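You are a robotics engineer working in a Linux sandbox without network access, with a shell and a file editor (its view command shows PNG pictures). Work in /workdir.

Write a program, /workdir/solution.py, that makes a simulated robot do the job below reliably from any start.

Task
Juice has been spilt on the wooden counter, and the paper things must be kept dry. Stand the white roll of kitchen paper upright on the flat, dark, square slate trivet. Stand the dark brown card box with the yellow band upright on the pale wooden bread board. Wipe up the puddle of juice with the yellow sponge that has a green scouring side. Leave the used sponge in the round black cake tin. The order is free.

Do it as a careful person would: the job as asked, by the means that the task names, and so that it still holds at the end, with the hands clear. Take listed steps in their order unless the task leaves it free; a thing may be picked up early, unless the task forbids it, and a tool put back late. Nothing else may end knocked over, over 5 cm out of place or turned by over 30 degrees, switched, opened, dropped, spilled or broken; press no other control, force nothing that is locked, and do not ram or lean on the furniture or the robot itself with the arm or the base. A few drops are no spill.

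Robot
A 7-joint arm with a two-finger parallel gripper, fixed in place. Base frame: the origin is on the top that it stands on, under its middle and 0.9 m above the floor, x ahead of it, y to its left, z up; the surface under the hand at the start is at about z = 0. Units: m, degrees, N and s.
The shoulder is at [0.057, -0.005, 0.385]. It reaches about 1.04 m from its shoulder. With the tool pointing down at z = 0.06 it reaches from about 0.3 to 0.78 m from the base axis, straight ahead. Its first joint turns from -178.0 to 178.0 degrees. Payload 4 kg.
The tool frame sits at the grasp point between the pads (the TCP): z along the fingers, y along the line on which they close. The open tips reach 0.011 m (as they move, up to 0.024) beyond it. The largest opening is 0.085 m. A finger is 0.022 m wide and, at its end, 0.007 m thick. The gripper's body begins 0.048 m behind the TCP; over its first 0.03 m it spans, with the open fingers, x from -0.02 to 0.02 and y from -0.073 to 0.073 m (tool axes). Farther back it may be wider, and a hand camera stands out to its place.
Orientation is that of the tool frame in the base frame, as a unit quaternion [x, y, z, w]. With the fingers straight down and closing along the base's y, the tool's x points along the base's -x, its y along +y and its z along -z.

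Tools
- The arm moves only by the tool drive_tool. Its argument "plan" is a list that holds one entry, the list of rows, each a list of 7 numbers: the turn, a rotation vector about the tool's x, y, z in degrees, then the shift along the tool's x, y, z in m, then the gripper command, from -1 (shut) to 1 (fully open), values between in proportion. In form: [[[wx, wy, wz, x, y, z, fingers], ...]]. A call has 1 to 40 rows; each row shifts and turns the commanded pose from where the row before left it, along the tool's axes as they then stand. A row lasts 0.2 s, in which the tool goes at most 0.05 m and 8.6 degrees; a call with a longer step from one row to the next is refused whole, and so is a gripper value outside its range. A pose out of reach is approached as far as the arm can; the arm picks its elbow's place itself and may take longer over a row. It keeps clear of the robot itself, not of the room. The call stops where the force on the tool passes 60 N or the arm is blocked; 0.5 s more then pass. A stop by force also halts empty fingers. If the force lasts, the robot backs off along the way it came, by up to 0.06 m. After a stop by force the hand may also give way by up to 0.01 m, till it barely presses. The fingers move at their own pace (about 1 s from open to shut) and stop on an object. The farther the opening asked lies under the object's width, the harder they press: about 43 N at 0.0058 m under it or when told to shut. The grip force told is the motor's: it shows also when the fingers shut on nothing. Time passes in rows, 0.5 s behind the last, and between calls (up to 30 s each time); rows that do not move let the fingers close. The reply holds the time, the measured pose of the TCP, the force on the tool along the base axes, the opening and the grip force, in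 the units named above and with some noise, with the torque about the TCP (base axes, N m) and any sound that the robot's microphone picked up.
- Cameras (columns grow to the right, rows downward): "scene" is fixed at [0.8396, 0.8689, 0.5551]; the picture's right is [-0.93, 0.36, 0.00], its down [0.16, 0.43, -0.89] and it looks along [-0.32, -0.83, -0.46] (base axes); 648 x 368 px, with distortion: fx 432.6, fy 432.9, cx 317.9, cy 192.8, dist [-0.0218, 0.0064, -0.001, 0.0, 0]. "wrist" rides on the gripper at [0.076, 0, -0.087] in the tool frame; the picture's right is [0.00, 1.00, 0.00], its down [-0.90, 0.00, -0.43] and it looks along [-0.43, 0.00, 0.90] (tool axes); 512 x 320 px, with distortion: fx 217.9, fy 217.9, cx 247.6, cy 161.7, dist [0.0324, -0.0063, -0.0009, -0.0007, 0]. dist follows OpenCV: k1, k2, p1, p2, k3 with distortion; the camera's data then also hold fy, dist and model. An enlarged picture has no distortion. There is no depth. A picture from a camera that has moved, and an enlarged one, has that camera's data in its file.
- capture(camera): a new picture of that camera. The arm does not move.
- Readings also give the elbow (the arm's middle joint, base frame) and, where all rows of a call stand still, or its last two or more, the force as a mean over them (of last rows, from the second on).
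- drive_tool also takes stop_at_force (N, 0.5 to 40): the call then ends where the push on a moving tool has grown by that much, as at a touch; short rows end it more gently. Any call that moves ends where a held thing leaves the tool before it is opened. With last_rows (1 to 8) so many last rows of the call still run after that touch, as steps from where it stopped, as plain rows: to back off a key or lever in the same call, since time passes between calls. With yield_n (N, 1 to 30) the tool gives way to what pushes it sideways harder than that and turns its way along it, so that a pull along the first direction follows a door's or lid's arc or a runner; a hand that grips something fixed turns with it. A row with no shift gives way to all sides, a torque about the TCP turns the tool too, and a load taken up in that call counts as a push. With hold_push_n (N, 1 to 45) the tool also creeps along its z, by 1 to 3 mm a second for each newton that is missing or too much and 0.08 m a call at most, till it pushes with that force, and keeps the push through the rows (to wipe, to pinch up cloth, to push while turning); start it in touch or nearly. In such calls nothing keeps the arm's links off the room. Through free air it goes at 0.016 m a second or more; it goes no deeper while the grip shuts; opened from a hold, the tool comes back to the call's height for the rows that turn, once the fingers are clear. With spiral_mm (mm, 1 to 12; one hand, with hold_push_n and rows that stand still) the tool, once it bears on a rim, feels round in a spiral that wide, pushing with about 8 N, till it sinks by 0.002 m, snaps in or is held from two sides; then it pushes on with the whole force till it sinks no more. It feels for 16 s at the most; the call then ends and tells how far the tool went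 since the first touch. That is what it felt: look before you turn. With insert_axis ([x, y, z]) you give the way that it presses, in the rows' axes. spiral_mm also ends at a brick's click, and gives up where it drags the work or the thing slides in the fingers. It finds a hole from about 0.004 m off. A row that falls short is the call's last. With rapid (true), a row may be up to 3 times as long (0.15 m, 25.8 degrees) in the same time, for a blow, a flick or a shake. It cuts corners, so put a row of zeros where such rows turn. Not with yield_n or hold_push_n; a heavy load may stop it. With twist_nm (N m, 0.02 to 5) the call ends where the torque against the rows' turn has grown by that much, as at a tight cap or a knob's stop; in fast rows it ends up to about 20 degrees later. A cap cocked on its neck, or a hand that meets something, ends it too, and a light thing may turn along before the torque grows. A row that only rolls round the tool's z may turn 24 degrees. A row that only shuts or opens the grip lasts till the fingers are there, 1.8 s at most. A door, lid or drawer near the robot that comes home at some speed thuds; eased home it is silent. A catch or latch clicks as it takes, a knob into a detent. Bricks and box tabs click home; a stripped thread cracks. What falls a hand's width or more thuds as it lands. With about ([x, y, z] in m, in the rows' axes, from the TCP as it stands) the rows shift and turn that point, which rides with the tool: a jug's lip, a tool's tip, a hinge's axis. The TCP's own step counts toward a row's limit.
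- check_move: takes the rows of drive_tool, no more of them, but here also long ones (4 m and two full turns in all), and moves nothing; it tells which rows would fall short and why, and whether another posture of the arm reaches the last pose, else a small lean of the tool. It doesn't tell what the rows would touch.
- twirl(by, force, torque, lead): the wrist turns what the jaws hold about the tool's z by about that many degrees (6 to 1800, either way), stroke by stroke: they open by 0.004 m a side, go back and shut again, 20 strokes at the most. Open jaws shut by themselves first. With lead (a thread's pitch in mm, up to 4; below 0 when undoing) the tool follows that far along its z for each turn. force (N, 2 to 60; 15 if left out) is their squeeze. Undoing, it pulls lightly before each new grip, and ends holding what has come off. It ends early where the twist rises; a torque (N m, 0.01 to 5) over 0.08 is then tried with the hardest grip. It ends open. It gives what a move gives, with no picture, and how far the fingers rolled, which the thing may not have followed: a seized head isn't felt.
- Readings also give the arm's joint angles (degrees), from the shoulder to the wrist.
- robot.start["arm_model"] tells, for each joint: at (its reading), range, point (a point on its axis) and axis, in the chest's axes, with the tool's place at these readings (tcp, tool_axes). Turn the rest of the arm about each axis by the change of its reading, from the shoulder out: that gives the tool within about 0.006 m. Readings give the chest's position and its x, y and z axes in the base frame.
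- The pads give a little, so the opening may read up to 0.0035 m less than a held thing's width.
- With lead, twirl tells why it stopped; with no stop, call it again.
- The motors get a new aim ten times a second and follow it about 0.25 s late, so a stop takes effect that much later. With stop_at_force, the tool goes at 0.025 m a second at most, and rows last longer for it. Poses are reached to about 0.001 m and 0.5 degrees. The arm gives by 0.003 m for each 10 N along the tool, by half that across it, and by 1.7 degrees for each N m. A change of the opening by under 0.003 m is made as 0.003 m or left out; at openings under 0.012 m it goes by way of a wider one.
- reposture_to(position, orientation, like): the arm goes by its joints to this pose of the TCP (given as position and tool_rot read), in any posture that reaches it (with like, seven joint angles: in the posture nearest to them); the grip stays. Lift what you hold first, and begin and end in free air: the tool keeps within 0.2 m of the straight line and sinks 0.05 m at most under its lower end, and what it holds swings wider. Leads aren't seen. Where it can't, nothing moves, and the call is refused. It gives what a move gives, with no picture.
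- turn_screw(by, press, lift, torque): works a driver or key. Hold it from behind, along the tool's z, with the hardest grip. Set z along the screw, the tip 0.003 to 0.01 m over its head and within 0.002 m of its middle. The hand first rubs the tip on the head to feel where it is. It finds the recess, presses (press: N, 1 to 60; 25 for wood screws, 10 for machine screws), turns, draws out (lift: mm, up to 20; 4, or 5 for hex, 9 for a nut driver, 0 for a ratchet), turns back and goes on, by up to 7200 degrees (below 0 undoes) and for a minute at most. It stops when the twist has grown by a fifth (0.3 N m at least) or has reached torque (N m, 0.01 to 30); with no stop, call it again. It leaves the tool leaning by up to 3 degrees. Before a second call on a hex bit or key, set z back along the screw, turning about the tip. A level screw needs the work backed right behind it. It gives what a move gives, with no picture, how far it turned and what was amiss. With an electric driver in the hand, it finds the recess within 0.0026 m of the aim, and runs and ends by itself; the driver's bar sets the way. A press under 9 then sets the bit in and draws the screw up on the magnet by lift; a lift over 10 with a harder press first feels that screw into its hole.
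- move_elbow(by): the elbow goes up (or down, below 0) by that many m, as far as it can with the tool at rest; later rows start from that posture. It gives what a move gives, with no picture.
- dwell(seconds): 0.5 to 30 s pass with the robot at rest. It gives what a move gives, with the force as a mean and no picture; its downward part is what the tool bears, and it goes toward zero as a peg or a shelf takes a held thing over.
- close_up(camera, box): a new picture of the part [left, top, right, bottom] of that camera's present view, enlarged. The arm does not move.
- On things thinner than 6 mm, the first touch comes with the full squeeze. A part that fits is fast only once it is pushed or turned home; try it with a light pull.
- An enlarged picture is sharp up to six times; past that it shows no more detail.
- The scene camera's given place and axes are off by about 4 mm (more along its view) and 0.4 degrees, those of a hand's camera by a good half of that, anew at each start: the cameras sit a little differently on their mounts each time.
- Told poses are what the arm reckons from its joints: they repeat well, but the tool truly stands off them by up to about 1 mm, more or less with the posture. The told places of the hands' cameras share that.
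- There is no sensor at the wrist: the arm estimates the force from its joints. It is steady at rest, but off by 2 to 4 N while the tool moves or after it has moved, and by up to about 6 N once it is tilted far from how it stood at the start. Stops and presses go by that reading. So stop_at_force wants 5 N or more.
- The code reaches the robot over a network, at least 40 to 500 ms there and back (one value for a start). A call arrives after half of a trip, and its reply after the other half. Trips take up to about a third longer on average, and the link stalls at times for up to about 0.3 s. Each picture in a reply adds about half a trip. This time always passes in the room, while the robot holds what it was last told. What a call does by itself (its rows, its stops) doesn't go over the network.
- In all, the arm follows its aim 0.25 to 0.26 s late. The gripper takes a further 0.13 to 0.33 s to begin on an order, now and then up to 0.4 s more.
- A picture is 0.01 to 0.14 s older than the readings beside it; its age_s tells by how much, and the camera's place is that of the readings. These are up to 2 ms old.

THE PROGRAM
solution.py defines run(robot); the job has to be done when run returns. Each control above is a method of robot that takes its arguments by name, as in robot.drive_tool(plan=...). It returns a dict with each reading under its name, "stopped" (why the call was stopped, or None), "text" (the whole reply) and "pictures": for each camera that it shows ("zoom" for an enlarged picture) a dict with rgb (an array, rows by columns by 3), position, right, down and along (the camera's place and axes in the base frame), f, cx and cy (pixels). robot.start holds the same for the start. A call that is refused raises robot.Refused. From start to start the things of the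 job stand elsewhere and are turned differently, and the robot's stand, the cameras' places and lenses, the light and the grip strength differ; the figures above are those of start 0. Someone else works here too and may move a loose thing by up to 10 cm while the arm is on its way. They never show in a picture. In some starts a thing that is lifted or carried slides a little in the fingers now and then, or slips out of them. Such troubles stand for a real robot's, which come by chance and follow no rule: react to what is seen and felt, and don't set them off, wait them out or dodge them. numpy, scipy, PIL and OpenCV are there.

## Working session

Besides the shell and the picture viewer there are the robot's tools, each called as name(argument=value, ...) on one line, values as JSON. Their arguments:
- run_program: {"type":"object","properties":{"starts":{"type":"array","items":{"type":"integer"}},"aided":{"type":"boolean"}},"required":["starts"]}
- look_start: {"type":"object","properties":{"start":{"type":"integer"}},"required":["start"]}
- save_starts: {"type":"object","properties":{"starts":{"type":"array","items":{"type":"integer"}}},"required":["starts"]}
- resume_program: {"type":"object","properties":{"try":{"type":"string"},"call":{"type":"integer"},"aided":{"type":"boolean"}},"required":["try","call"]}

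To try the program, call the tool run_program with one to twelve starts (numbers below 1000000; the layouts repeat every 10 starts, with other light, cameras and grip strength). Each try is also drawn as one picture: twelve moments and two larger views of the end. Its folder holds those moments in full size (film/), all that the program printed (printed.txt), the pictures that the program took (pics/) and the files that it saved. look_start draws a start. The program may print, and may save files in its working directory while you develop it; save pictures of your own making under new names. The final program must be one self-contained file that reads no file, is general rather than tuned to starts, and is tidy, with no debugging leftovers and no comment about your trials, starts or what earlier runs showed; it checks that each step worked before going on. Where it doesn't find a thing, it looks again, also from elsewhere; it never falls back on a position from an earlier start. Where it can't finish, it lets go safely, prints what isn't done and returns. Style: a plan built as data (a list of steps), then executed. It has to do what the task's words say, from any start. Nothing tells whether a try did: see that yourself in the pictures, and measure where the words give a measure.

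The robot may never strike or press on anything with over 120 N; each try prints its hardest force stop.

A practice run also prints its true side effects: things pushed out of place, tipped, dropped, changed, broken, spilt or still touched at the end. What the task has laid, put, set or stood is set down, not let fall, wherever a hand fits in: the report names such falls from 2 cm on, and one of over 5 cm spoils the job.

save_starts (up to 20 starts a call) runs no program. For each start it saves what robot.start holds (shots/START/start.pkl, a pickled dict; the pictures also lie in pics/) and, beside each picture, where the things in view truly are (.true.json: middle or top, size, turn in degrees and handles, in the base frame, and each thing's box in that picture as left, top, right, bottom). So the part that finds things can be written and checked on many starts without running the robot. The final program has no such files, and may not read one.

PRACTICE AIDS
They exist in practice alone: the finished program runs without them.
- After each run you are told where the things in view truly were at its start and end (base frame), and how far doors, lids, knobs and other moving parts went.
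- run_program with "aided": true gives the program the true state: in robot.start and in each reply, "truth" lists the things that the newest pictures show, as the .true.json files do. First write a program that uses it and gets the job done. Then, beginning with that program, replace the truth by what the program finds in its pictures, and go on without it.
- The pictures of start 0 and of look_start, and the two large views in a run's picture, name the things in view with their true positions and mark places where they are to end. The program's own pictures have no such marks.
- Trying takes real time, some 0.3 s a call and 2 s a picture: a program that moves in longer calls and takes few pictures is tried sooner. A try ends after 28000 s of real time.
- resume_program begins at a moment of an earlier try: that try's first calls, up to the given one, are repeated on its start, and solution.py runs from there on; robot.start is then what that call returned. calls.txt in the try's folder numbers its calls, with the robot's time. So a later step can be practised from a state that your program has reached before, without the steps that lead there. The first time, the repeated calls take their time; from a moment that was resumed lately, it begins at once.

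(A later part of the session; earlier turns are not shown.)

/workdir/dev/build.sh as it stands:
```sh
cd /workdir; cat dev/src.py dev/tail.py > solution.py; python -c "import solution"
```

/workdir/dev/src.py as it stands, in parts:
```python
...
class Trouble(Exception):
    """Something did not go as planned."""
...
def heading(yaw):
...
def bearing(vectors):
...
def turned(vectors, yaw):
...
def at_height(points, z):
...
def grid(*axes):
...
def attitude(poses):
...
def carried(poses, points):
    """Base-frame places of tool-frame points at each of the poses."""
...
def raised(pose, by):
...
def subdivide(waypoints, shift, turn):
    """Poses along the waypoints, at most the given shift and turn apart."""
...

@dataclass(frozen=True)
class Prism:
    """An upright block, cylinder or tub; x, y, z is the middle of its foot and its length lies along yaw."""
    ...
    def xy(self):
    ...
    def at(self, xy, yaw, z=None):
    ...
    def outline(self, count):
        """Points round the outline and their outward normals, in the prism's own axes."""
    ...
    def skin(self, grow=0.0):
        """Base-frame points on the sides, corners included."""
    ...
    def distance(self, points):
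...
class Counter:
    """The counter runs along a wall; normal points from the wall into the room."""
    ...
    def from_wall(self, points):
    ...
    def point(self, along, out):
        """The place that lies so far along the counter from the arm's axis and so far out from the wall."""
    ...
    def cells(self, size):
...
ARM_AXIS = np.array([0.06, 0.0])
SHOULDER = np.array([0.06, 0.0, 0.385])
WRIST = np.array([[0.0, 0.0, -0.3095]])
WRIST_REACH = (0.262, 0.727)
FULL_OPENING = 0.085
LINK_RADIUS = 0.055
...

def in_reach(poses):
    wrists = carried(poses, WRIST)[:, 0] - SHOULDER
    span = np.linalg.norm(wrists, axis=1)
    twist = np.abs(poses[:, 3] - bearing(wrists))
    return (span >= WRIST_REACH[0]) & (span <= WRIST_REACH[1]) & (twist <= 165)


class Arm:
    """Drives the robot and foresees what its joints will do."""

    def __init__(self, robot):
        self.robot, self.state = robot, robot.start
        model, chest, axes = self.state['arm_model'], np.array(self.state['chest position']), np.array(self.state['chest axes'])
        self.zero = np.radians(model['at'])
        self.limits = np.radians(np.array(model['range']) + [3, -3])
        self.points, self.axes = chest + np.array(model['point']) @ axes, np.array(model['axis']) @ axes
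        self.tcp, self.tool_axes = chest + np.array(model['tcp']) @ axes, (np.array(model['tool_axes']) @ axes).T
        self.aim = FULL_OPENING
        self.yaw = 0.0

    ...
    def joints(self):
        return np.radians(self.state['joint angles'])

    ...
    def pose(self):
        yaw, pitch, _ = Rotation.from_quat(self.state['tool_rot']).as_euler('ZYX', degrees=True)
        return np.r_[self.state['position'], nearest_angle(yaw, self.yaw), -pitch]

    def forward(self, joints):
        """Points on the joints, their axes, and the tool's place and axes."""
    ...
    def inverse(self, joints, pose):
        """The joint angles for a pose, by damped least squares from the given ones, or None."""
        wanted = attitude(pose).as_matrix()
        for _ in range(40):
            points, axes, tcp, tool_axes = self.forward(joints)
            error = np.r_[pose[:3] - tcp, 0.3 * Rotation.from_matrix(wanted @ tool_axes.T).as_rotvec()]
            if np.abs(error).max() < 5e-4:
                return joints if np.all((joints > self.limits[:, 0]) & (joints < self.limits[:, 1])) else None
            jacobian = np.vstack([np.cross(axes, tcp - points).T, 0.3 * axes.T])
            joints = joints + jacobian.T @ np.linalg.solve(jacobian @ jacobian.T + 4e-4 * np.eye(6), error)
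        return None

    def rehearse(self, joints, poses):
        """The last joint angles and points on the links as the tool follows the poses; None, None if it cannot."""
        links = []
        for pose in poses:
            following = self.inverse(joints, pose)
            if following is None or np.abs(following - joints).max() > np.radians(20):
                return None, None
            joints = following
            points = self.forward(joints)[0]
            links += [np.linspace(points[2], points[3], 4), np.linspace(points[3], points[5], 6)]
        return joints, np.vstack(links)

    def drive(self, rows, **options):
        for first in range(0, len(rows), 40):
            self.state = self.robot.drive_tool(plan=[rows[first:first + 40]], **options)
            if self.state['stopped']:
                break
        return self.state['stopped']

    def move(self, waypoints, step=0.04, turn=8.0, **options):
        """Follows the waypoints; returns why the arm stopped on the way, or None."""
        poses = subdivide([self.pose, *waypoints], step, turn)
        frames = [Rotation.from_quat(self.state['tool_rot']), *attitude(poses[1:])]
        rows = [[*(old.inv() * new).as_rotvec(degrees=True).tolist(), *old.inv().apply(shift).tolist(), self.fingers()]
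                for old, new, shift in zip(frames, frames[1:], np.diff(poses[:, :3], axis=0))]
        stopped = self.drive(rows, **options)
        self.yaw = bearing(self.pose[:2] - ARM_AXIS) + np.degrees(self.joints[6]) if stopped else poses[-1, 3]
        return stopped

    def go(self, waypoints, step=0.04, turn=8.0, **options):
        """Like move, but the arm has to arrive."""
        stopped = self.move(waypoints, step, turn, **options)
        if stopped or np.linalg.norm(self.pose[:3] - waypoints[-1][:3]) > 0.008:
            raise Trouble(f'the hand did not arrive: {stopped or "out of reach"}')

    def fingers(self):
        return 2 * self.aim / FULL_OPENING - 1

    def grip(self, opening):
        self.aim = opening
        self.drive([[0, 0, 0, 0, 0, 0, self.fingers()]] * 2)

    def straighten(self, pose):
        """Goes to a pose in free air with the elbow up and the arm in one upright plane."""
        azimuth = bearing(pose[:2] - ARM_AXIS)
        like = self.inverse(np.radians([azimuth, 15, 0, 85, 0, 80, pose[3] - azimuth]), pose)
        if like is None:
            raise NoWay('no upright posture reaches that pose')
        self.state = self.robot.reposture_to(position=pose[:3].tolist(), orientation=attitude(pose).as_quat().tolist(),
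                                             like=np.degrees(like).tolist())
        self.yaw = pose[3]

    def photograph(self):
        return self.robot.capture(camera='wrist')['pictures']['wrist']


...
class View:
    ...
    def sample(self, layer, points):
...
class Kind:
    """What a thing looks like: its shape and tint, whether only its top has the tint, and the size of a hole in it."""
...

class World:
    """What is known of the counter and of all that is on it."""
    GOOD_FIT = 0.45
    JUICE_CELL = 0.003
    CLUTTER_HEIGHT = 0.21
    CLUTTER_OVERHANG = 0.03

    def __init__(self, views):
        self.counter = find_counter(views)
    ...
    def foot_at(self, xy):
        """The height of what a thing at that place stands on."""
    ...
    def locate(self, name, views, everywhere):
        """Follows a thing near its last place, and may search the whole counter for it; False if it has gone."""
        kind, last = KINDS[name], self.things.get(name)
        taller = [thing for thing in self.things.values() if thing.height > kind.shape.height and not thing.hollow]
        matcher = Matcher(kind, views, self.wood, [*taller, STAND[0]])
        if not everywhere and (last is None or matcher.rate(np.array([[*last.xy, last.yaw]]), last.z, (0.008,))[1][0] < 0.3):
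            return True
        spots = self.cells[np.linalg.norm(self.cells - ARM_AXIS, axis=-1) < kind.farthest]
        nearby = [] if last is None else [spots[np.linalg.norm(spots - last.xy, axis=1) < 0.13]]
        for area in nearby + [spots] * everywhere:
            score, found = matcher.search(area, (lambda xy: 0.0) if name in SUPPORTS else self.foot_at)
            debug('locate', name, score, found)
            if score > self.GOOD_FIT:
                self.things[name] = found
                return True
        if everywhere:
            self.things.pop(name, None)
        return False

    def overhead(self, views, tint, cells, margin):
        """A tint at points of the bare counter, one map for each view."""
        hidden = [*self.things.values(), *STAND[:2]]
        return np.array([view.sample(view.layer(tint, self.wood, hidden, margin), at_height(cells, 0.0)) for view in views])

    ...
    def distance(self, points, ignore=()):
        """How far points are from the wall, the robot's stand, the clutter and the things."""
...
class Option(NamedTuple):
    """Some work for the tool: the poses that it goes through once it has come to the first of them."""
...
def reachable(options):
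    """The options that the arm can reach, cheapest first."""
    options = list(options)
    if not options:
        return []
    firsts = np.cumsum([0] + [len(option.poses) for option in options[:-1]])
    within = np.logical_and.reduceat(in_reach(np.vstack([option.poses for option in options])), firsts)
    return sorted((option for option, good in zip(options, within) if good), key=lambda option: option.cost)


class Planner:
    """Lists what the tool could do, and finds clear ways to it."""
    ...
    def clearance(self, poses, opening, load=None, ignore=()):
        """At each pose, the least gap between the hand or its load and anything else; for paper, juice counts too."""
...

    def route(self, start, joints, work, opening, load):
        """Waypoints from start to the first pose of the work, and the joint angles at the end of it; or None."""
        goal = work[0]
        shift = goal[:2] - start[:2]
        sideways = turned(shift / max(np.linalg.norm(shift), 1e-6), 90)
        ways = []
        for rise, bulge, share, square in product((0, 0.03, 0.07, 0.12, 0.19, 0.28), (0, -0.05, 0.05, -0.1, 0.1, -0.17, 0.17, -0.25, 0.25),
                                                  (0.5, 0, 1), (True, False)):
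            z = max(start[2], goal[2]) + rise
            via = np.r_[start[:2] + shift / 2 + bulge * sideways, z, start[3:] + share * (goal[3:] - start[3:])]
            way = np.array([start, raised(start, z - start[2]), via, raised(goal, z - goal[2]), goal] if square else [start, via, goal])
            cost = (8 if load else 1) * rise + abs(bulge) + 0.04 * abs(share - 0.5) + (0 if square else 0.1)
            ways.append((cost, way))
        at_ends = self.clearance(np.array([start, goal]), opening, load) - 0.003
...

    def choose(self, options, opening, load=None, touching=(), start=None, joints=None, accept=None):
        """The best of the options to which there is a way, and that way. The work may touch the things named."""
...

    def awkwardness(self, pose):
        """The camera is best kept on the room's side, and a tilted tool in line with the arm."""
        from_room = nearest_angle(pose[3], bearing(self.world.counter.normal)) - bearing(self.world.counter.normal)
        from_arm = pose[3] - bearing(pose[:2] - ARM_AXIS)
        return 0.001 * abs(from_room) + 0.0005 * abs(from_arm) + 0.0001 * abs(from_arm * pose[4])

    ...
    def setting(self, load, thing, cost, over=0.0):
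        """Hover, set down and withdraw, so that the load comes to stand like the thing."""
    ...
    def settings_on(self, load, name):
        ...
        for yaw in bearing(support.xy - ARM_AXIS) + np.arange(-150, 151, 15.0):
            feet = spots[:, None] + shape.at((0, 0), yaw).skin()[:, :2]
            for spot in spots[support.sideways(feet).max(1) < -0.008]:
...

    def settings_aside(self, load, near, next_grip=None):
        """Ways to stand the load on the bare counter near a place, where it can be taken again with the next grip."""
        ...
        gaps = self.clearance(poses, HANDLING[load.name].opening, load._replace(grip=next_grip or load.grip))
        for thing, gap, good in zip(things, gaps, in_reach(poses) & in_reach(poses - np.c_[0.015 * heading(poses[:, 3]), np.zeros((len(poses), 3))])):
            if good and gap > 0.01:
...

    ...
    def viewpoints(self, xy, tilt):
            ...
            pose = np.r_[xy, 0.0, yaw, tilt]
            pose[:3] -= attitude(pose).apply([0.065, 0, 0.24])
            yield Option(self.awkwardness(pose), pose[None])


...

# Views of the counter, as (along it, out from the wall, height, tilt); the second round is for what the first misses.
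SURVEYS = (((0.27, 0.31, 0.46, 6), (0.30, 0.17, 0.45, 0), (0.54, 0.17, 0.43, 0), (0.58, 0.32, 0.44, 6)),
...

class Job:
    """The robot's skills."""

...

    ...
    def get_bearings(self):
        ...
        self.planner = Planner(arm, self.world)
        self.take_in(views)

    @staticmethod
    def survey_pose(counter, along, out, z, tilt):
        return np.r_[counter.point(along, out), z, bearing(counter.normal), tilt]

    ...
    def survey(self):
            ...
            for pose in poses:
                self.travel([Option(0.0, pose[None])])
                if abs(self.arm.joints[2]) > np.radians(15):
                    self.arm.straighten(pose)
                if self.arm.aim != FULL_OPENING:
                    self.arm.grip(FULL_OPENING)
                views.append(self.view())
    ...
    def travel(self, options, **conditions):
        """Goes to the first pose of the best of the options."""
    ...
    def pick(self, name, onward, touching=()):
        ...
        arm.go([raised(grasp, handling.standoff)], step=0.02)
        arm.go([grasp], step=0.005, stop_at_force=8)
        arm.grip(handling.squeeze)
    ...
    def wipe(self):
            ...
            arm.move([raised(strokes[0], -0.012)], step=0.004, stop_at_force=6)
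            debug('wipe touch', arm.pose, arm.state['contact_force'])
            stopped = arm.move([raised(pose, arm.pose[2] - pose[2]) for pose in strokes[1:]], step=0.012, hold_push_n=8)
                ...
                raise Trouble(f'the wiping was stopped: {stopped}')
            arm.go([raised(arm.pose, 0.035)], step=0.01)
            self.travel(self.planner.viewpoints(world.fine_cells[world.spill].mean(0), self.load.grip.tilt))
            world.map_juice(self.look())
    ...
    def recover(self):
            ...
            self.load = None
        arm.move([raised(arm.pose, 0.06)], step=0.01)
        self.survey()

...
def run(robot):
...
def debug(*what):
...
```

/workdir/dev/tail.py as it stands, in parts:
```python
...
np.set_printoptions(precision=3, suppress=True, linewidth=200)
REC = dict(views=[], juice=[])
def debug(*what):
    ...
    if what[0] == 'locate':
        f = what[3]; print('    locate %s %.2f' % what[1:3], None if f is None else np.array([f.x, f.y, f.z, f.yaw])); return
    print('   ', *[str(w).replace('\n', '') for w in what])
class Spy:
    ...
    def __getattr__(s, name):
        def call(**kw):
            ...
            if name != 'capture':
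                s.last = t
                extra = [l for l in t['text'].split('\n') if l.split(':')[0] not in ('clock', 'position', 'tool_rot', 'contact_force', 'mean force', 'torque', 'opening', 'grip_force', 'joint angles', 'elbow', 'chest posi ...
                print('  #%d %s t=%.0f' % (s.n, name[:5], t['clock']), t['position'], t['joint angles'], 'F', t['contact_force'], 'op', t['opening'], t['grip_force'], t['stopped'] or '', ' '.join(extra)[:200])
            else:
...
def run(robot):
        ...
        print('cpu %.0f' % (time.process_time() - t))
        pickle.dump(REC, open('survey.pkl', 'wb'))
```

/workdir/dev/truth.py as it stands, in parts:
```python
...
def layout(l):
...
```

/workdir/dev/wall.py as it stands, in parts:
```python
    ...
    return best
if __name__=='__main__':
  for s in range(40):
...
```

View /workdir/dev/a.png

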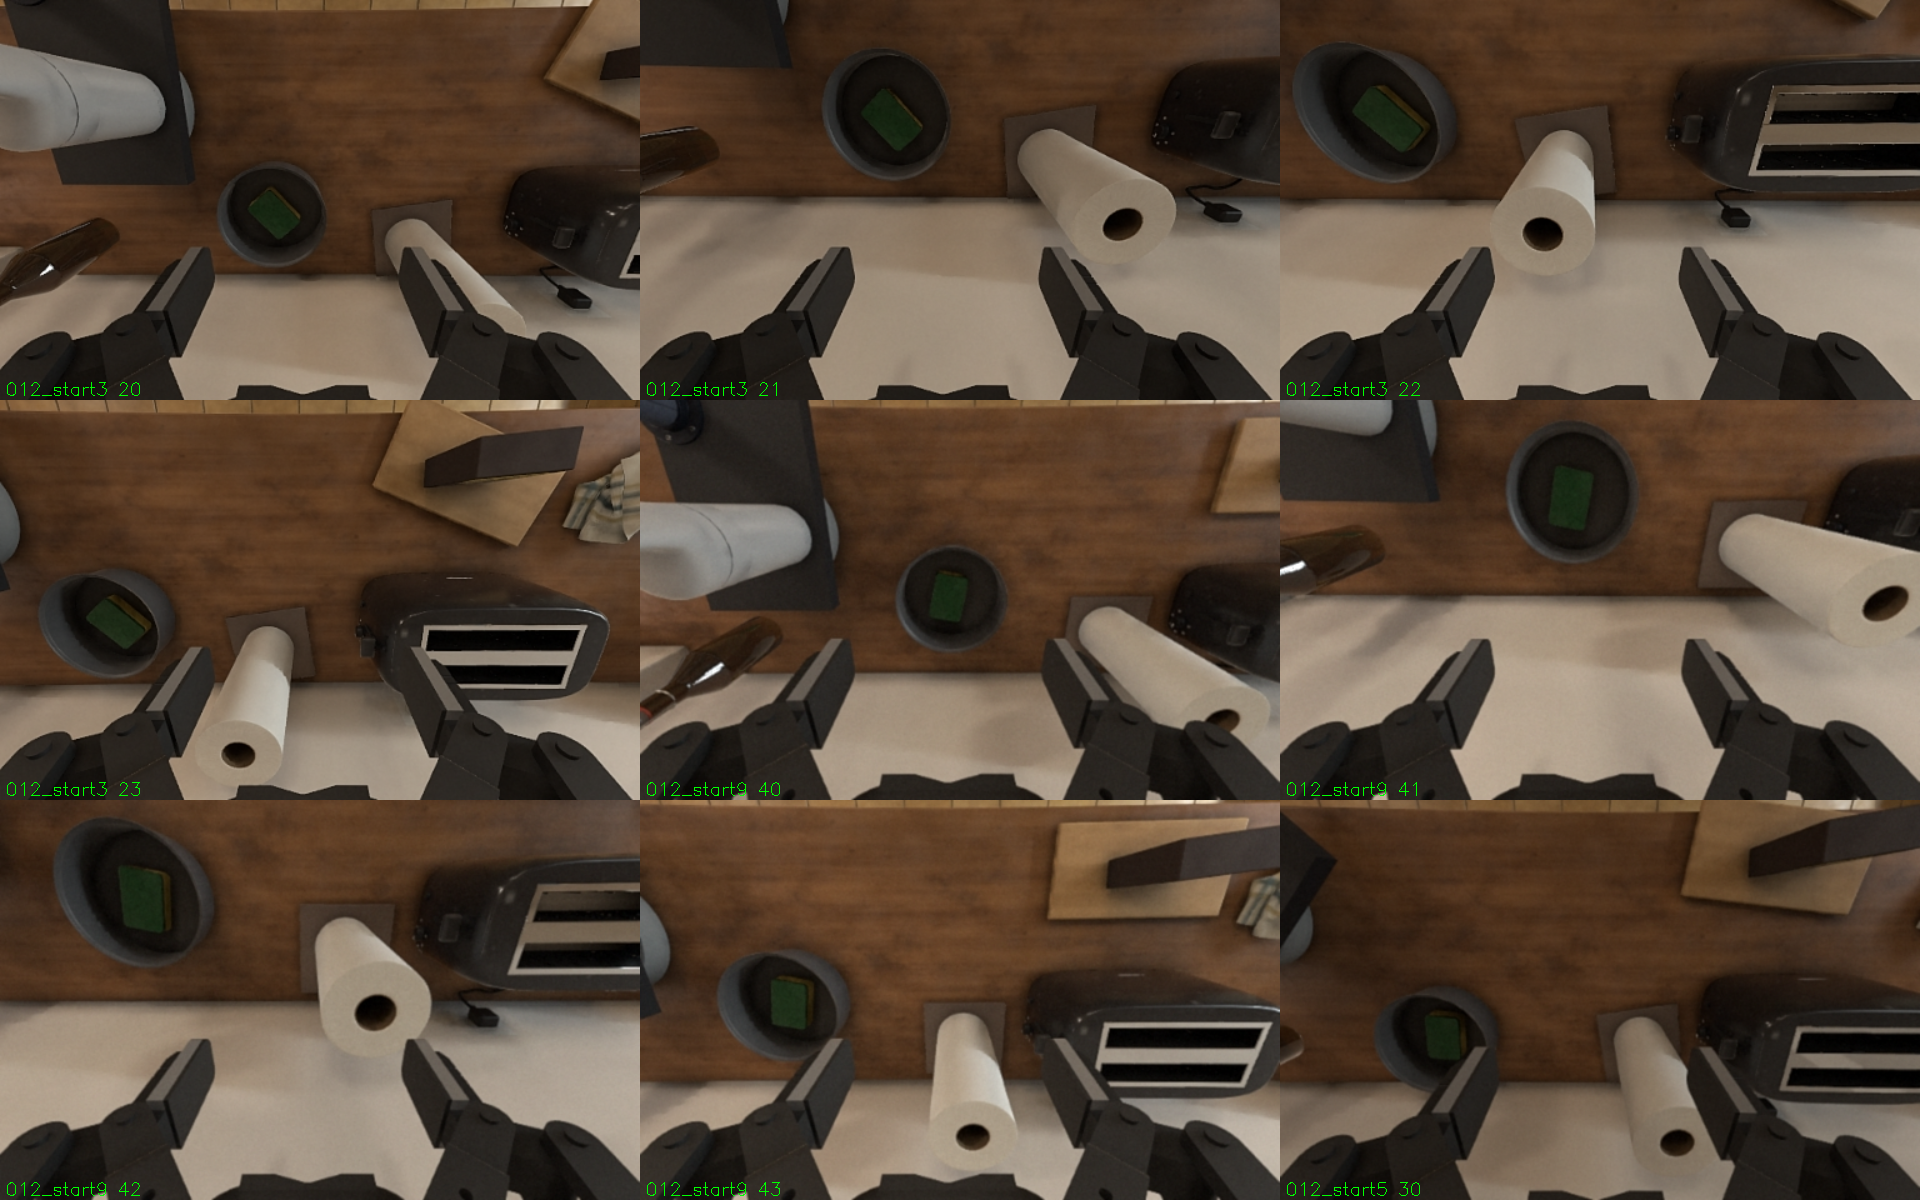

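View /workdir/dev/b.png

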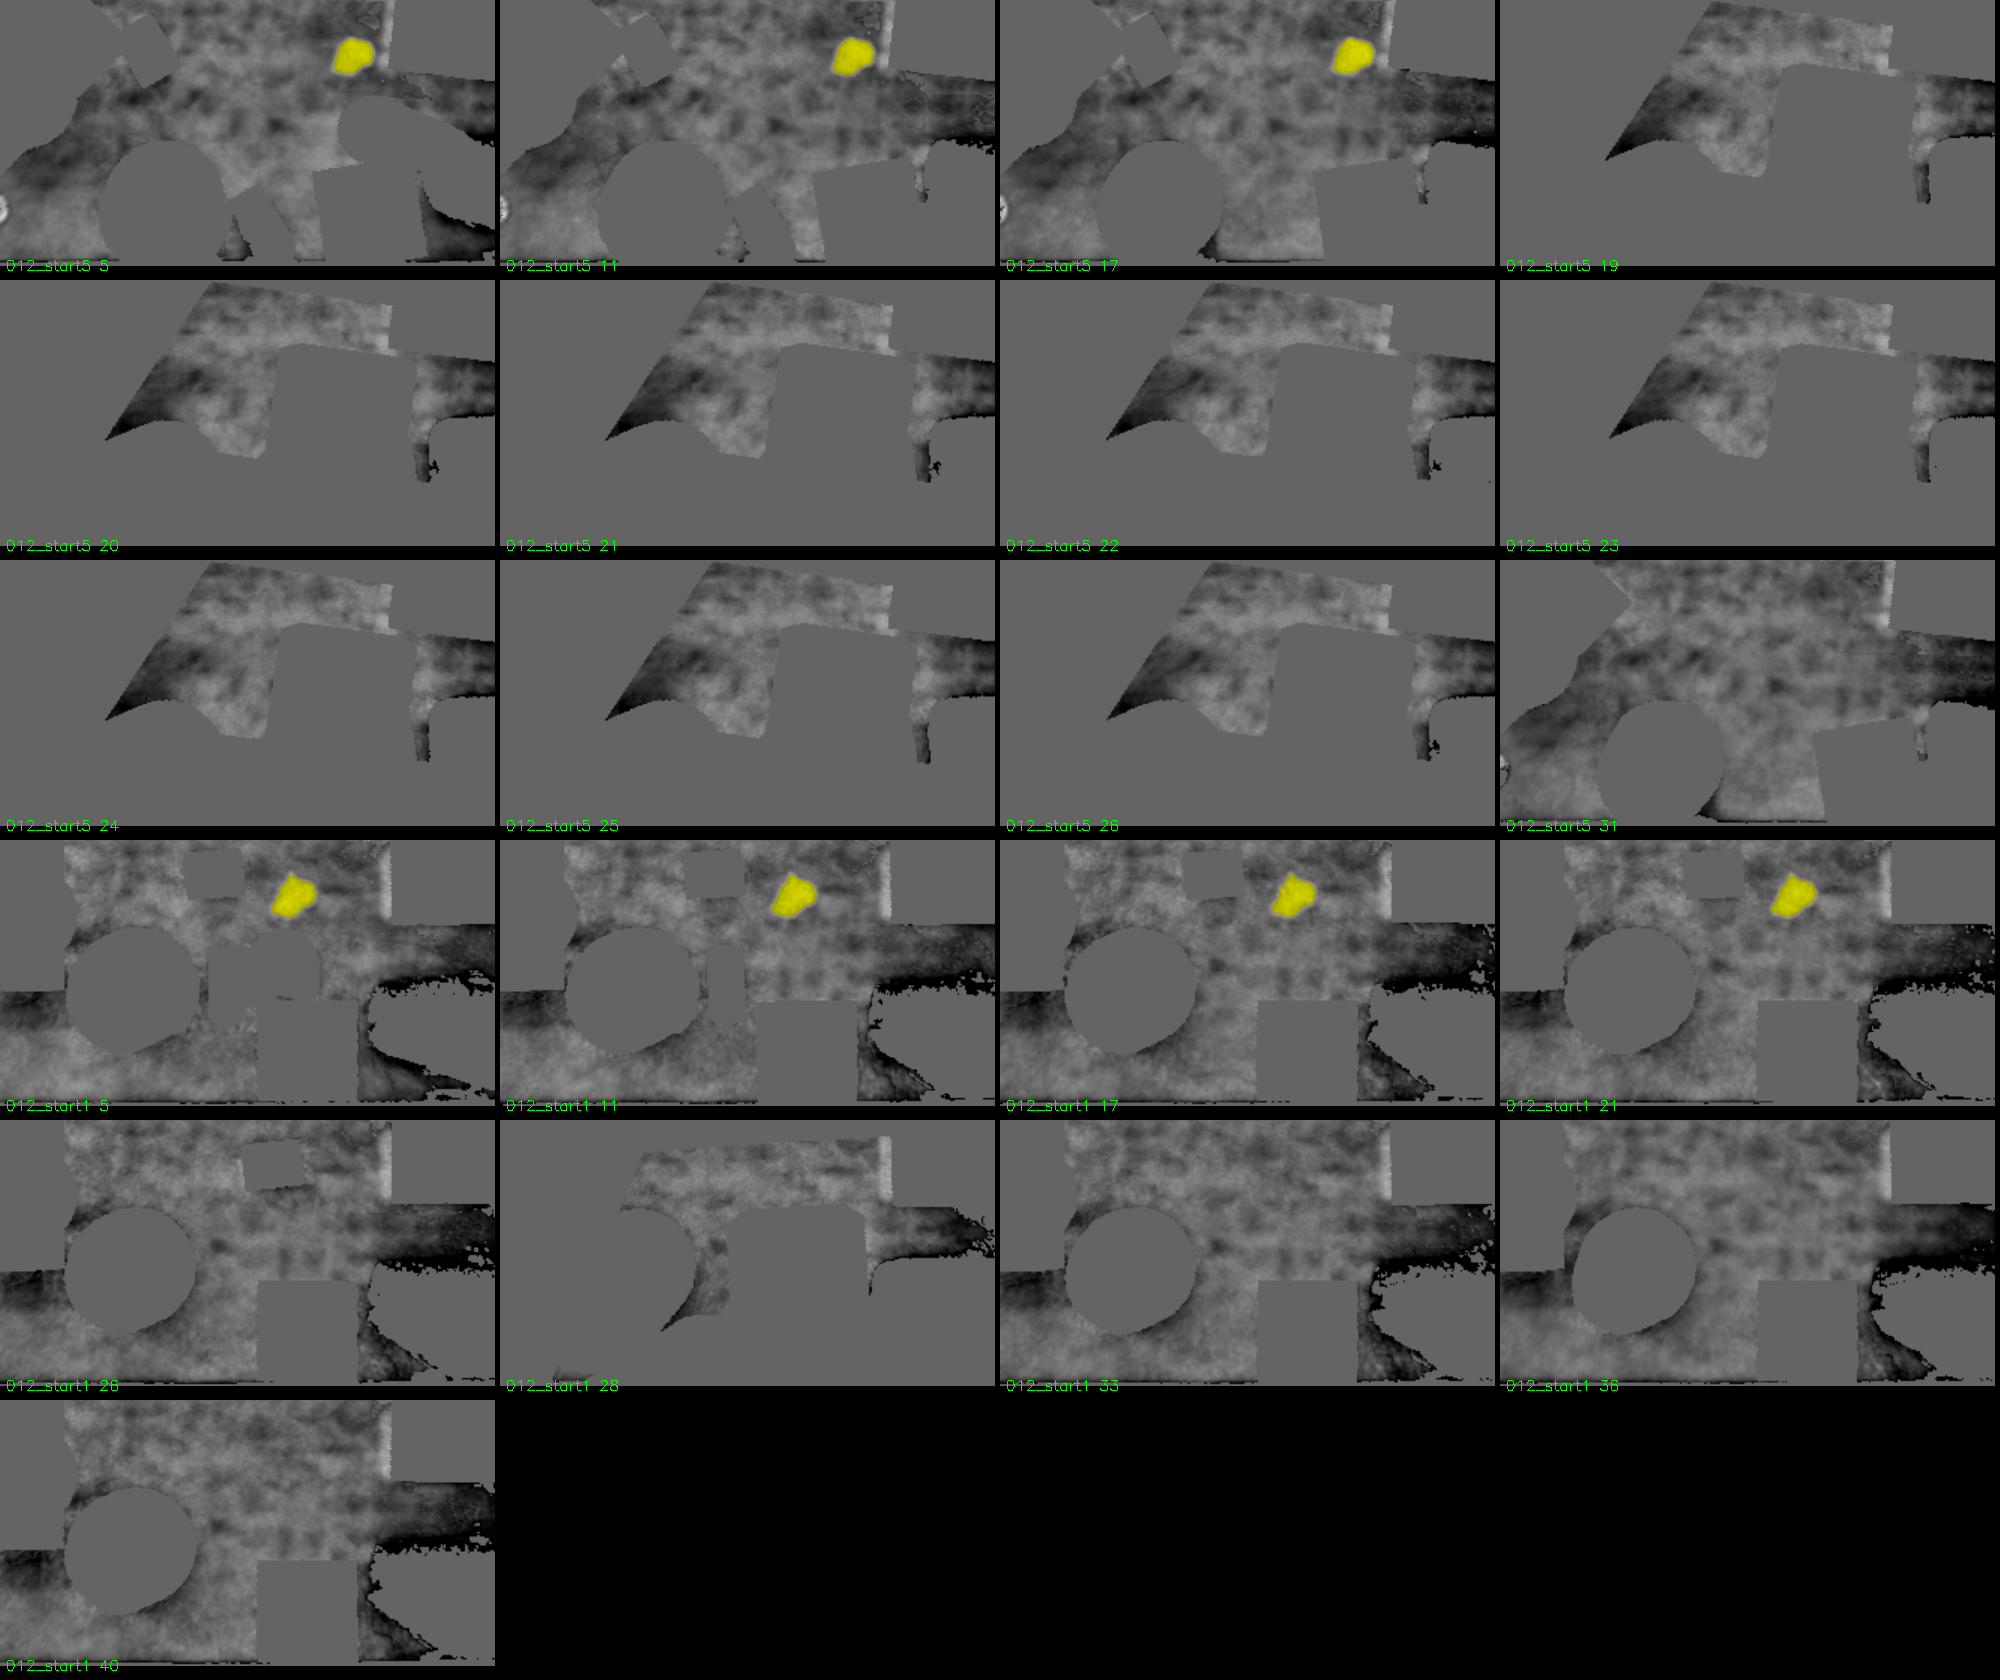

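```bash
cd /workdir; python - <<'E'
s=open('dev/src.py').read()
def rep(a,b,cnt=1):
    global s
    assert s.count(a)>=1,a
    s=s.replace(a,b)
def between(a,b,new):
    global s
    i=s.index(a); j=s.index(b,i); s=s[:i]+new+s[j:]
rep('''WRIST_REACH = (0.262, 0.727)
''','''WRIST_REACH = (0.262, 0.725)
UPPER_ARM, FOREARM = 0.4208, 0.3143
EASY_JOINTS = np.radians([[-110, 110], [2, 120], [-45, 45], [12, 142], [-65, 65], [-112, 112], [-160, 160]])
''')
between('def in_reach(poses):','class Arm:','''def wrist_span(poses):
    return np.linalg.norm(carried(poses, WRIST)[:, 0] - SHOULDER, axis=1)


def strain(poses):
    """How far each pose lies outside what the arm reaches with its upper arm leaning forward; 0 inside."""
    wrists = carried(poses, WRIST)[:, 0] - SHOULDER
    span = np.linalg.norm(wrists, axis=1)
    from_elbow = np.hypot(np.hypot(wrists[:, 0], wrists[:, 1]) - 0.045, np.minimum(wrists[:, 2] - UPPER_ARM, 0))
    twist = np.abs(poses[:, 3] - bearing(wrists))
    return np.max([0 * span, WRIST_REACH[0] - span, span - WRIST_REACH[1], FOREARM - from_elbow, (twist - 158) / 500], axis=0)


''')
rep('''        self.limits = np.radians(np.array(model['range']) + [3, -3])
''','')
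rep('''return joints if np.all((joints > self.limits[:, 0]) & (joints < self.limits[:, 1])) else None''','return joints')
between('    def rehearse(','    def drive(','''    def rehearse(self, joints, poses):
        """The last joint angles and points on the links as the tool follows the poses; None, None if that is not easy."""
        low, high = np.minimum(EASY_JOINTS[:, 0], joints - 0.05), np.maximum(EASY_JOINTS[:, 1], joints + 0.05)
        links = []
        for pose in poses:
            following = self.inverse(joints, pose)
            if following is None or np.any((following < low) | (following > high) | (np.abs(following - joints) > 0.3)):
                return None, None
            joints = following
            points = self.forward(joints)[0]
            links += [np.linspace(points[2], points[3], 4), np.linspace(points[3], points[5], 6)]
        return joints, np.vstack(links)

    def paced(self, poses, turn):
        """The poses, with more put between them where a joint would turn by more than so many degrees in a row."""
        joints, paced = self.joints, [poses[0]]
        for pose in poses[1:]:
            following = self.inverse(joints, pose)
            following = joints if following is None else following
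            count = np.clip(np.ceil(np.degrees(np.abs(following - joints)[:6].max()) / turn), 1, 6)
            paced.extend(np.linspace(paced[-1], pose, int(count) + 1)[1:])
            joints = following
        return np.array(paced)

''')
rep('poses = subdivide([self.pose, *waypoints], step, turn)','poses = self.paced(subdivide([self.pose, *waypoints], step, turn), 0.75 * turn)')
between('    def go(self','    def fingers(','''    def go(self, waypoints, step=0.04, turn=8.0, **options):
        """Like move, but the arm has to arrive; a small miss is made good once the arm has come to rest."""
        def miss():
            return np.linalg.norm(self.pose[:3] - waypoints[-1][:3])

        stopped = self.move(waypoints, step, turn, **options)
        if not stopped and 0.004 < miss() < 0.03:
            self.grip(self.aim)
            stopped = self.move(waypoints[-1:], 0.005, turn, **options)
        if stopped or miss() > 0.008:
            raise Trouble(f'the hand did not arrive: {stopped or "out of reach"}')

''')
rep('''        self.yaw = pose[3]

    def photo''','''        self.yaw = pose[3]
        if self.state['stopped']:
            raise Trouble(f'the arm did not take up its posture: {self.state["stopped"]}')

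    def photo''')
# matcher
between('@dataclass(frozen=True)\nclass Kind:','class World:','''class Kind(NamedTuple):
    """What a thing looks like."""
    shape: Prism
    tint: Callable
    taper: float = 0.0      # how far its foot lies inside its top; a large one where only the top has the tint
    hole: float = 0.0       # the width of a round hole in its top
    farthest: float = 0.85  # how far from the arm's axis it is looked for


KINDS = {
    'roll': Kind(Prism(0.11, 0.11, 0.27, round=True), white, hole=0.04),
    'box': Kind(Prism(0.115, 0.045, 0.16), brown_or_yellow),
    'tin': Kind(Prism(0.21, 0.21, 0.075, round=True, hollow=True), dark, taper=0.015),
    'sponge': Kind(Prism(0.09, 0.06, 0.032), green, taper=1.0),
    'board': Kind(Prism(0.30, 0.15, 0.014), pale, taper=1.0, farthest=1.15),
    'trivet': Kind(Prism(0.17, 0.17, 0.008), dark, taper=1.0),
}
SUPPORTS = ('tin', 'board', 'trivet')


class Matcher:
    """Finds a thing by how well its silhouette parts its tint from the surroundings in some views."""

    def __init__(self, kind, views, wood, hidden):
        self.kind = kind
        self.layers = [(view, view.layer(kind.tint, wood, hidden)) for view in views]
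        self.expected = 1.0

    def contrasts(self, places, foot, gaps, count):
        """For each place (x, y, yaw) and each point of the silhouette: the mean contrast across it, and whether it is in view."""
        shape = self.kind.shape
        points, normals = shape.outline(count)
        tapers = np.full(len(points), self.kind.taper)
        if self.kind.hole:
            points, normals = np.vstack([points, normals * self.kind.hole / 2]), np.vstack([normals, -normals])
            tapers = np.r_[tapers, np.ones(count)]
        points, normals = places[:, None, :2] + turned(points, places[:, 2:]), turned(normals, places[:, 2:])
        total, seen = 0.0, 0
        for view, layer in self.layers:
            eye = view.camera['position']
            outward = ((points - eye[:2]) * normals).sum(-1)
            by_top = outward * (eye[2] - foot) > (outward - tapers) * (eye[2] - foot - shape.height)
            edge, z = points - (tapers * ~by_top)[..., None] * normals, foot + shape.height * by_top
            for gap in gaps:
                contrast = view.sample(layer, at_height(edge - gap * normals, z)) - view.sample(layer, at_height(edge + gap * normals, z))
                total, seen = total + np.nan_to_num(contrast), seen + np.isfinite(contrast)
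        return total / np.maximum(seen, 1), seen > 0

    def share_in_view(self, thing):
        return self.contrasts(np.array([[*thing.xy, thing.yaw]]), thing.z, (0.008,), 32)[1].mean()

    def rate(self, places, foot, gaps, count):
        """The mean contrast; where less than the expected share of the silhouette is in view, the rest counts as none."""
        contrast, seen = self.contrasts(places, foot, gaps, count)
        return contrast.mean(-1) / np.maximum(seen.mean(-1), self.expected)

    def refine(self, place, foot):
        moves = grid([0, -1, 1], [0, -1, 1], [0] if self.kind.shape.round else [0, -1, 1]).reshape(-1, 3)
        for size in (0.006, 0.003, 0.0015, 0.0007):
            for _ in range(8):
                places = place + moves * [size, size, np.degrees(2 * size / self.kind.shape.length)]
                best = np.argmax(self.rate(places, foot, (0.002, 0.005, 0.009), 48))
                place = places[best]
                if best == 0:
                    break
        return place

    def search(self, spots, foot_at):
        """The score of the best fit that starts from one of the spots, and that fit."""
        shape = self.kind.shape
        if not shape.round:
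            middles = [view.sample(layer, at_height(spots, shape.height)) for view, layer in self.layers]
            spots = spots[~(np.array(middles) < 0.2).all(0)]
        yaws = [0.0] if shape.round else np.arange(0, 90 if shape.length == shape.width else 180, 10.0)
        places = np.vstack([at_height(spots, yaw) for yaw in yaws])
        scores = self.rate(places, 0.0, (0.012,), 20)
        fits = [(0.0, None)]
        while len(places) and len(fits) <= 3:
            seed = places[np.argmax(scores)]
            place = self.refine(seed, foot_at(seed[:2]))
            foot = foot_at(place[:2])
            fits.append((self.rate(place[None], foot, (0.008,), 32)[0], shape.at(place[:2], place[2], foot)))
            apart = np.linalg.norm(places[:, :2] - seed[:2], axis=1) > 0.04
            places, scores = places[apart], scores[apart]
        return max(fits, key=lambda fit: fit[0])


''')
between("        if not everywhere and (last is None or","    def overhead(",'''        areas = []
        if last and matcher.share_in_view(last) > 0.25:
            areas.append((last.xy, 0.13, matcher.share_in_view(last)))
        if everywhere:
            areas.append((ARM_AXIS, kind.farthest, 0.85))
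        for middle, radius, matcher.expected in areas:
            spots = self.cells[np.linalg.norm(self.cells - middle, axis=-1) < radius]
            for thing in taller:
                spots = spots[(thing.sideways(spots) > 0.01) | (name in SUPPORTS)]
            score, found = matcher.search(spots, (lambda xy: 0.0) if name in SUPPORTS else self.foot_at)
            debug('locate', name, score, found, matcher.expected)
            if score > self.GOOD_FIT:
                self.things[name] = found
                return True
        if everywhere:
            self.things.pop(name, None)
        return not areas

''')
rep("np.logical_and.reduceat(in_reach(np.vstack([option.poses for option in options])), firsts)","np.logical_and.reduceat(strain(np.vstack([option.poses for option in options])) == 0, firsts)")
between('    def route(','    def choose(','''    def ways(self, start, goal, load):
        """Waypoints that might lead from start to goal, the best first: a load stays low, an empty hand goes over things."""
        shift = goal[:2] - start[:2]
        sideways = turned(shift / max(np.linalg.norm(shift), 1e-6), 90)
        lowest, ways = min(start[2], goal[2]), []
        heights = [lowest + rise for rise in (0, 0.02, 0.04, 0.07, 0.11, 0.16, 0.22, 0.3) if rise == 0 or lowest + rise < 0.46]
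        for z, bulge, share, square in product(heights, (0, -0.05, 0.05, -0.1, 0.1, -0.17, 0.17, -0.25, 0.25), (0.5, 0, 1), (True, False)):
            first, last = (raised(end, max(0.0, z - end[2])) for end in (start, goal))
            via = np.r_[(first[:3] + last[:3]) / 2 + [*(bulge * sideways), 0], start[3:] + share * (goal[3:] - start[3:])]
            cost = abs(bulge) + 0.04 * abs(share - 0.5) + 0.15 * (not square) + (8 * z if load else abs(z - 0.33))
            ways.append((cost, np.array([start, first, via, last, goal] if square else [start, via, goal])))
        return [way for _, way in sorted(ways, key=lambda entry: entry[0])]

    def route(self, start, joints, work, opening, load):
        """Waypoints from start to the first pose of the work, and the joint angles at the end of the work; or None."""
        ends = np.array([start, work[0]])
        end_gaps, start_strain = self.clearance(ends, opening, load) - 0.003, strain(ends)[0]
        rehearsals = 0
        for way in self.ways(*ends, load):
            poses = subdivide(way, 0.02, 7)
            near = np.linalg.norm(poses[:, None, :2] - ends[:, :2], axis=-1) < 0.05
            if (strain(poses) > near[:, 0] * (start_strain + 0.003)).any():
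                continue
            if (self.clearance(poses, opening, load) < np.where(near, end_gaps, np.inf).min(1, initial=self.TRAVEL)).any():
                continue
            last, links = self.arm.rehearse(joints, subdivide([*way, *work], 0.03, 8))
            if last is not None and self.world.distance(links).min() > LINK_RADIUS + 0.01:
                return way[1:], last
            rehearsals += 1
            if rehearsals == 25:
                break
        return None

''')
rep('''        """The camera is best kept on the room's side, and a tilted tool in line with the arm."""''','''        """The camera is best kept on the room's side, a tilted tool in line with the arm, and the elbow bent."""''')
rep('''        return 0.001 * abs(from_room) + 0.0005 * abs(from_arm) + 0.0001 * abs(from_arm * pose[4])''',
'''        wrist = np.r_[pose[:2], pose[2]] + WRIST[0, 2] * np.r_[heading(pose[3]) * np.sin(np.radians(pose[4])), -np.cos(np.radians(pose[4]))]
        stretch = max(0.0, np.linalg.norm(wrist - SHOULDER) - 0.70)
        return 0.001 * abs(from_room) + 0.0005 * abs(from_arm) + 0.0001 * abs(from_arm * pose[4]) + 20 * stretch''')
between('def wrist_span(','def strain(','')
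between("            feet = spots[:, None]","    def settings_aside(",'''            margins = -support.sideways(spots[:, None] + shape.at((0, 0), yaw).skin()[:, :2]).max(1)
            for spot, margin in zip(spots[margins > 0.008], margins[margins > 0.008]):
                cost = 10 * np.linalg.norm(spot - support.xy) + 20 * max(0.0, 0.03 - margin)
                yield self.setting(load, shape.at(spot, yaw, support.floor), cost, over=support.top - support.floor)

''')
rep("in_reach(poses) & in_reach(poses - np.c_[0.015 * heading(poses[:, 3]), np.zeros((len(poses), 3))])","strain(poses) + strain(poses - np.c_[0.015 * heading(poses[:, 3]), np.zeros((len(poses), 3))]) == 0")
rep("attitude(pose).apply([0.065, 0, 0.24])","attitude(pose).apply([0.076, 0, 0.29])")
between('# Views of the counter, as','class Job:','''# Views of the counter, as (along it, out from the wall, height, turn from facing the room, tilt).
# The second round is for what the first one misses.
SURVEYS = (((0.39, 0.31, 0.45, 0, 6), (0.36, 0.17, 0.43, 0, 0), (0.55, 0.17, 0.42, 0, 0), (0.58, 0.32, 0.43, 0, 6), (0.74, 0.39, 0.40, -80, 35)),
           ((0.57, 0.43, 0.42, 0, 0), (0.47, 0.24, 0.49, 0, 0), (0.40, 0.43, 0.45, 0, 0), (0.30, 0.40, 0.29, 0, 0)))


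''')
rep('''    def survey_pose(counter, along, out, z, tilt):
        return np.r_[counter.point(along, out), z, bearing(counter.normal), tilt]''','''    def survey_pose(counter, along, out, z, turn, tilt):
        return np.r_[counter.point(along, out), z, bearing(counter.normal) + turn, tilt]''')
rep('''                self.travel([Option(0.0, pose[None])])
                if abs''','''                try:
                    self.travel([Option(0.0, pose[None])])
                except NoWay:
                    continue
                if abs''')
rep('''                if abs(self.arm.joints[2]) > np.radians(15):''','''                if abs(self.arm.joints[2]) > np.radians(10) and pose[2] > 0.38:''')
rep('''            self.take_in(views)
            if len(self''','''            self.take_in(views or [self.view()])
            if len(self''')
rep("            arm.go([raised(arm.pose, 0.035)], step=0.01)\n","            arm.move([raised(arm.pose, 0.04)], step=0.01)\n")
rep('''        arm.move([raised(arm.pose, 0.06)], step=0.01)
''','''        if arm.pose[2] < 0.3:
            arm.move([raised(arm.pose, 0.05)], step=0.01)
''')
open('dev/src.py','w').write(s)

t=open('dev/tail.py').read()
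t=t.replace("REC = dict(views=[], juice=[])","""REC = dict(views=[], juice=[], calls=[])
import builtins
LOG = []
def print(*a):
    LOG.append(' '.join(map(str, a)))
    if not LOG[-1].startswith(('   ', '  #', 'Now')): builtins.print(*a)""")
t=t.replace("print('    locate %s %.2f' % what[1:3],","print('    locate %s %.2f (%.2f)' % (*what[1:3], what[4]),")
t=t.replace("                s.last = t\n","                REC['calls'].append((name, kw, {k: s.last[k] for k in ('position', 'tool_rot', 'joint angles')}, {k: t[k] for k in ('position', 'tool_rot', 'joint angles', 'stopped')})); s.last = t\n")
t=t.replace("        pickle.dump(REC","        open('log.txt', 'w').write('\\n'.join(LOG))\n        pickle.dump(REC")
t=t.replace("t['stopped'] or '', ' '.join(extra)[:200])","(t['stopped'] or '')[:70], ' '.join(l for l in extra if l != t['stopped'])[:200])")
open('dev/tail.py','w').write(t)
E
sh dev/build.sh
cat > dev/fake.py <<'E'
"""offline planner test: kinematic robot, true world"""
import sys,time,pickle; sys.path.insert(0,'dev')
import numpy as np, src as S, truth as TR
from scipy.spatial.transform import Rotation as Rot
np.set_printoptions(precision=3,suppress=True,linewidth=200)
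TOAST={0:0.811,1:0.911,3:0.911,4:0.861,6:0.911,7:1.011,9:0.961,2:1.011,5:1.011,8:0.911}
class Robot:
    class Refused(Exception): pass
    def __init__(s,l):
        s.start=pickle.load(open(f'shots/{l}/start.pkl','rb')); s.k=S.Arm(s); s.q=np.radians(s.start['joint angles']); s.p=np.array(s.start['position']); s.R=Rot.from_quat(s.start['tool_rot']); s.op=0.085; s.log=[]; s.rows=0; s.width=0
    def st(s,stopped=None): return {'position':s.p.tolist(),'tool_rot':s.R.as_quat().tolist(),'joint angles':np.degrees(s.q).tolist(),'opening':s.op,'stopped':stopped,'contact_force':[0,0,0]}
    def drive_tool(s,plan,**kw):
        rows=plan[0]; assert 0<len(rows)<=40
        if kw.get('stop_at_force')==6: rows=rows[:-2]
        for r in rows:
            assert np.linalg.norm(r[:3])<=8.6 and np.linalg.norm(r[3:6])<=.05,r
            s.p=s.p+s.R.apply(r[3:6]); s.R=s.R*Rot.from_rotvec(r[:3],degrees=True); y,pt,_=s.R.as_euler('ZYX',degrees=True)
            q=s.k.inverse(s.q,np.r_[s.p,y,-pt]); assert q is not None,('unreach',s.p); s.q=q; s.log.append(np.degrees(q)); s.rows+=1
            w=(r[6]+1)*0.0425; s.op=max(w,s.width) if w<0.046 else w
        return s.st()
    def reposture_to(s,position,orientation,like):
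        s.p=np.array(position); s.R=Rot.from_quat(orientation); s.q=np.radians(like); return s.st()
def scene(l,rng,jit):
    T=TR.layout(l); a,d=TR.WALL[l]; n=S.heading(a+90.); w=S.World.__new__(S.World); w.counter=S.Counter(n,-d,0.535-d)
    w.cells,w.fine_cells=w.counter.cells(.01),w.counter.cells(.003); w.things={k:S.KINDS[k].shape.at(T[k][:2],T[k][2]) for k in S.KINDS}
    pc=w.things['roll'].xy+0.14*n; w.spill=np.linalg.norm(w.fine_cells-pc,axis=-1)<0.042; w.wet=w.spill.copy()
    to=S.Prism(.33,.17,.19).at(S.heading(a*1.)*TOAST[l]+n*(0.179-d),a); w.clutter=S.cKDTree(w.cells[to.sideways(w.cells)<-0.01])
    for k in jit:
        for _ in range(300):
            t=w.things[k]; c=t.at(t.xy+S.heading(rng.uniform(0,360))*rng.uniform(.03,.1),t.yaw+(rng.uniform(0,180) if k in('box','sponge') else rng.uniform(-15,15))); P=c.skin()
            if w.distance(P,(k,)).min()>.012 and w.counter.from_wall(P).max()<.535+.03*(k=='board') and c.sideways(w.juice).min()>0.02 and all(c.sideways(o.skin()).min()>.012 for m,o in w.things.items() if m!=k) and np.linalg.norm(c.xy-S.ARM_AXIS)>.26: w.things[k]=c; break
    return w
def trial(l,seed,jit,verbose=False):
    rng=np.random.default_rng(seed); r=Robot(l); w=scene(l,rng,jit); ev=[]
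    S.debug=(lambda *a: print('   ',*[str(x).replace('\n','') for x in a])) if verbose else (lambda *a:None)
    S.print=lambda m: (ev.append(m) if not m.startswith('Now') else None, verbose and print(m))
    class J(S.Job):
        def view(s): return None
        def take_in(s,v): pass
        def look(s,target=None): return 0.0
        def get_bearings(s):
            s.world=w; s.planner=S.Planner(s.arm,w); s.arm.straighten(s.survey_pose(w.counter,*S.SURVEYS[0][-1])); w.map_juice=lambda v: w.wet.fill(False)
        def pick(s,name,*a):
            r.width={'roll':.03,'box':.045,'sponge':.047}[name]; base.pick(s,name,*a); ev.append('%s%d'%(name[0],s.load.grip.tilt))
        def set_down(s,pose):
            r.width=0; base.set_down(s,pose)
    base=JOB; S.Job=J; S.PLAN=[p._replace(act=getattr(J,p.act.__name__)) for p in PLAN]
    t=time.time()
    if verbose: print({k:(v.xy.round(3),round(v.yaw)) for k,v in w.things.items()})
    S.run(r); L=np.array(r.log); T=w.things
    off=[round(np.linalg.norm(T[a].xy-T[b].xy)*1000) if a in T else None for a,b in(('roll','trivet'),('box','board'),('sponge','tin'))]
    print(l,seed,' '.join(e[:60] for e in ev),off,'q2min %.0f q3 %.0f q5 %.0f q7 %.0f'%(L[:,1].min(),*np.abs(L[:,[2,4,6]]).max(0)),'rows',r.rows,'%.0fs'%(time.time()-t),flush=True)
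JOB,PLAN=S.Job,S.PLAN
if __name__=='__main__':
    if sys.argv[1]=='base':
        for l in range(10): trial(l,0,[])
    elif sys.argv[1]=='one': trial(int(sys.argv[2]),int(sys.argv[3]),list(S.KINDS) if int(sys.argv[3]) else [],True)
    else:
        for seed in range(int(sys.argv[1]),int(sys.argv[2])):
            for l in range(10): trial(l,seed,list(S.KINDS))
E
python dev/fake.py base
```

```text
0 0 r0 b20 s0 All done. [0, 0, 0] q2min 6 q3 36 q5 26 q7 143 rows 477 4s
1 0 r0 b35 s-12 All done. [0, 0, 0] q2min 10 q3 45 q5 60 q7 125 rows 422 7s
2 0 r0 b35 s0 All done. [0, 14, 0] q2min 6 q3 39 q5 43 q7 145 rows 528 3s
3 0 r0 b20 s-12 All done. [0, 40, 0] q2min 6 q3 27 q5 44 q7 125 rows 522 3s
4 0 r0 b20 s0 All done. [0, 0, 0] q2min 9 q3 45 q5 34 q7 138 rows 508 4s
5 0 r0 b0   Trouble: there is no clear way within reach b0   Trouble: there is no clear way within reach   Trouble: there is no clear way within reach   Trouble: there is no clear way within reach s0 b0   Trouble: there is no clear way within reach b0   Trouble: there is no clear way within reach   Trouble: there is no clear way within reach   Trouble: there is no clear way within reach b0   Trouble: there is no clear way within reach b0   Trouble: there is no clear way within reach   Trouble: there is no clear way within reach   Trouble: there is no clear way within reach Not done: stand the box on the bread board; wipe up the juic [14, 531, 0] q2min 9 q3 43 q5 40 q7 150 rows 1205 379s
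6 0 r0 b20 s0 All done. [0, 0, 0] q2min 9 q3 36 q5 25 q7 125 rows 479 3s
7 0 r0 b0 b35 s0 All done. [0, 61, 0] q2min 6 q3 35 q5 45 q7 131 rows 584 5s
8 0 r0 b0 b48 s0 All done. [0, 0, 0] q2min 6 q3 43 q5 39 q7 102 rows 553 7s
9 0 r0 b0 b35 s0 All done. [0, 10, 0] q2min 7 q3 28 q5 25 q7 137 rows 574 25s
```

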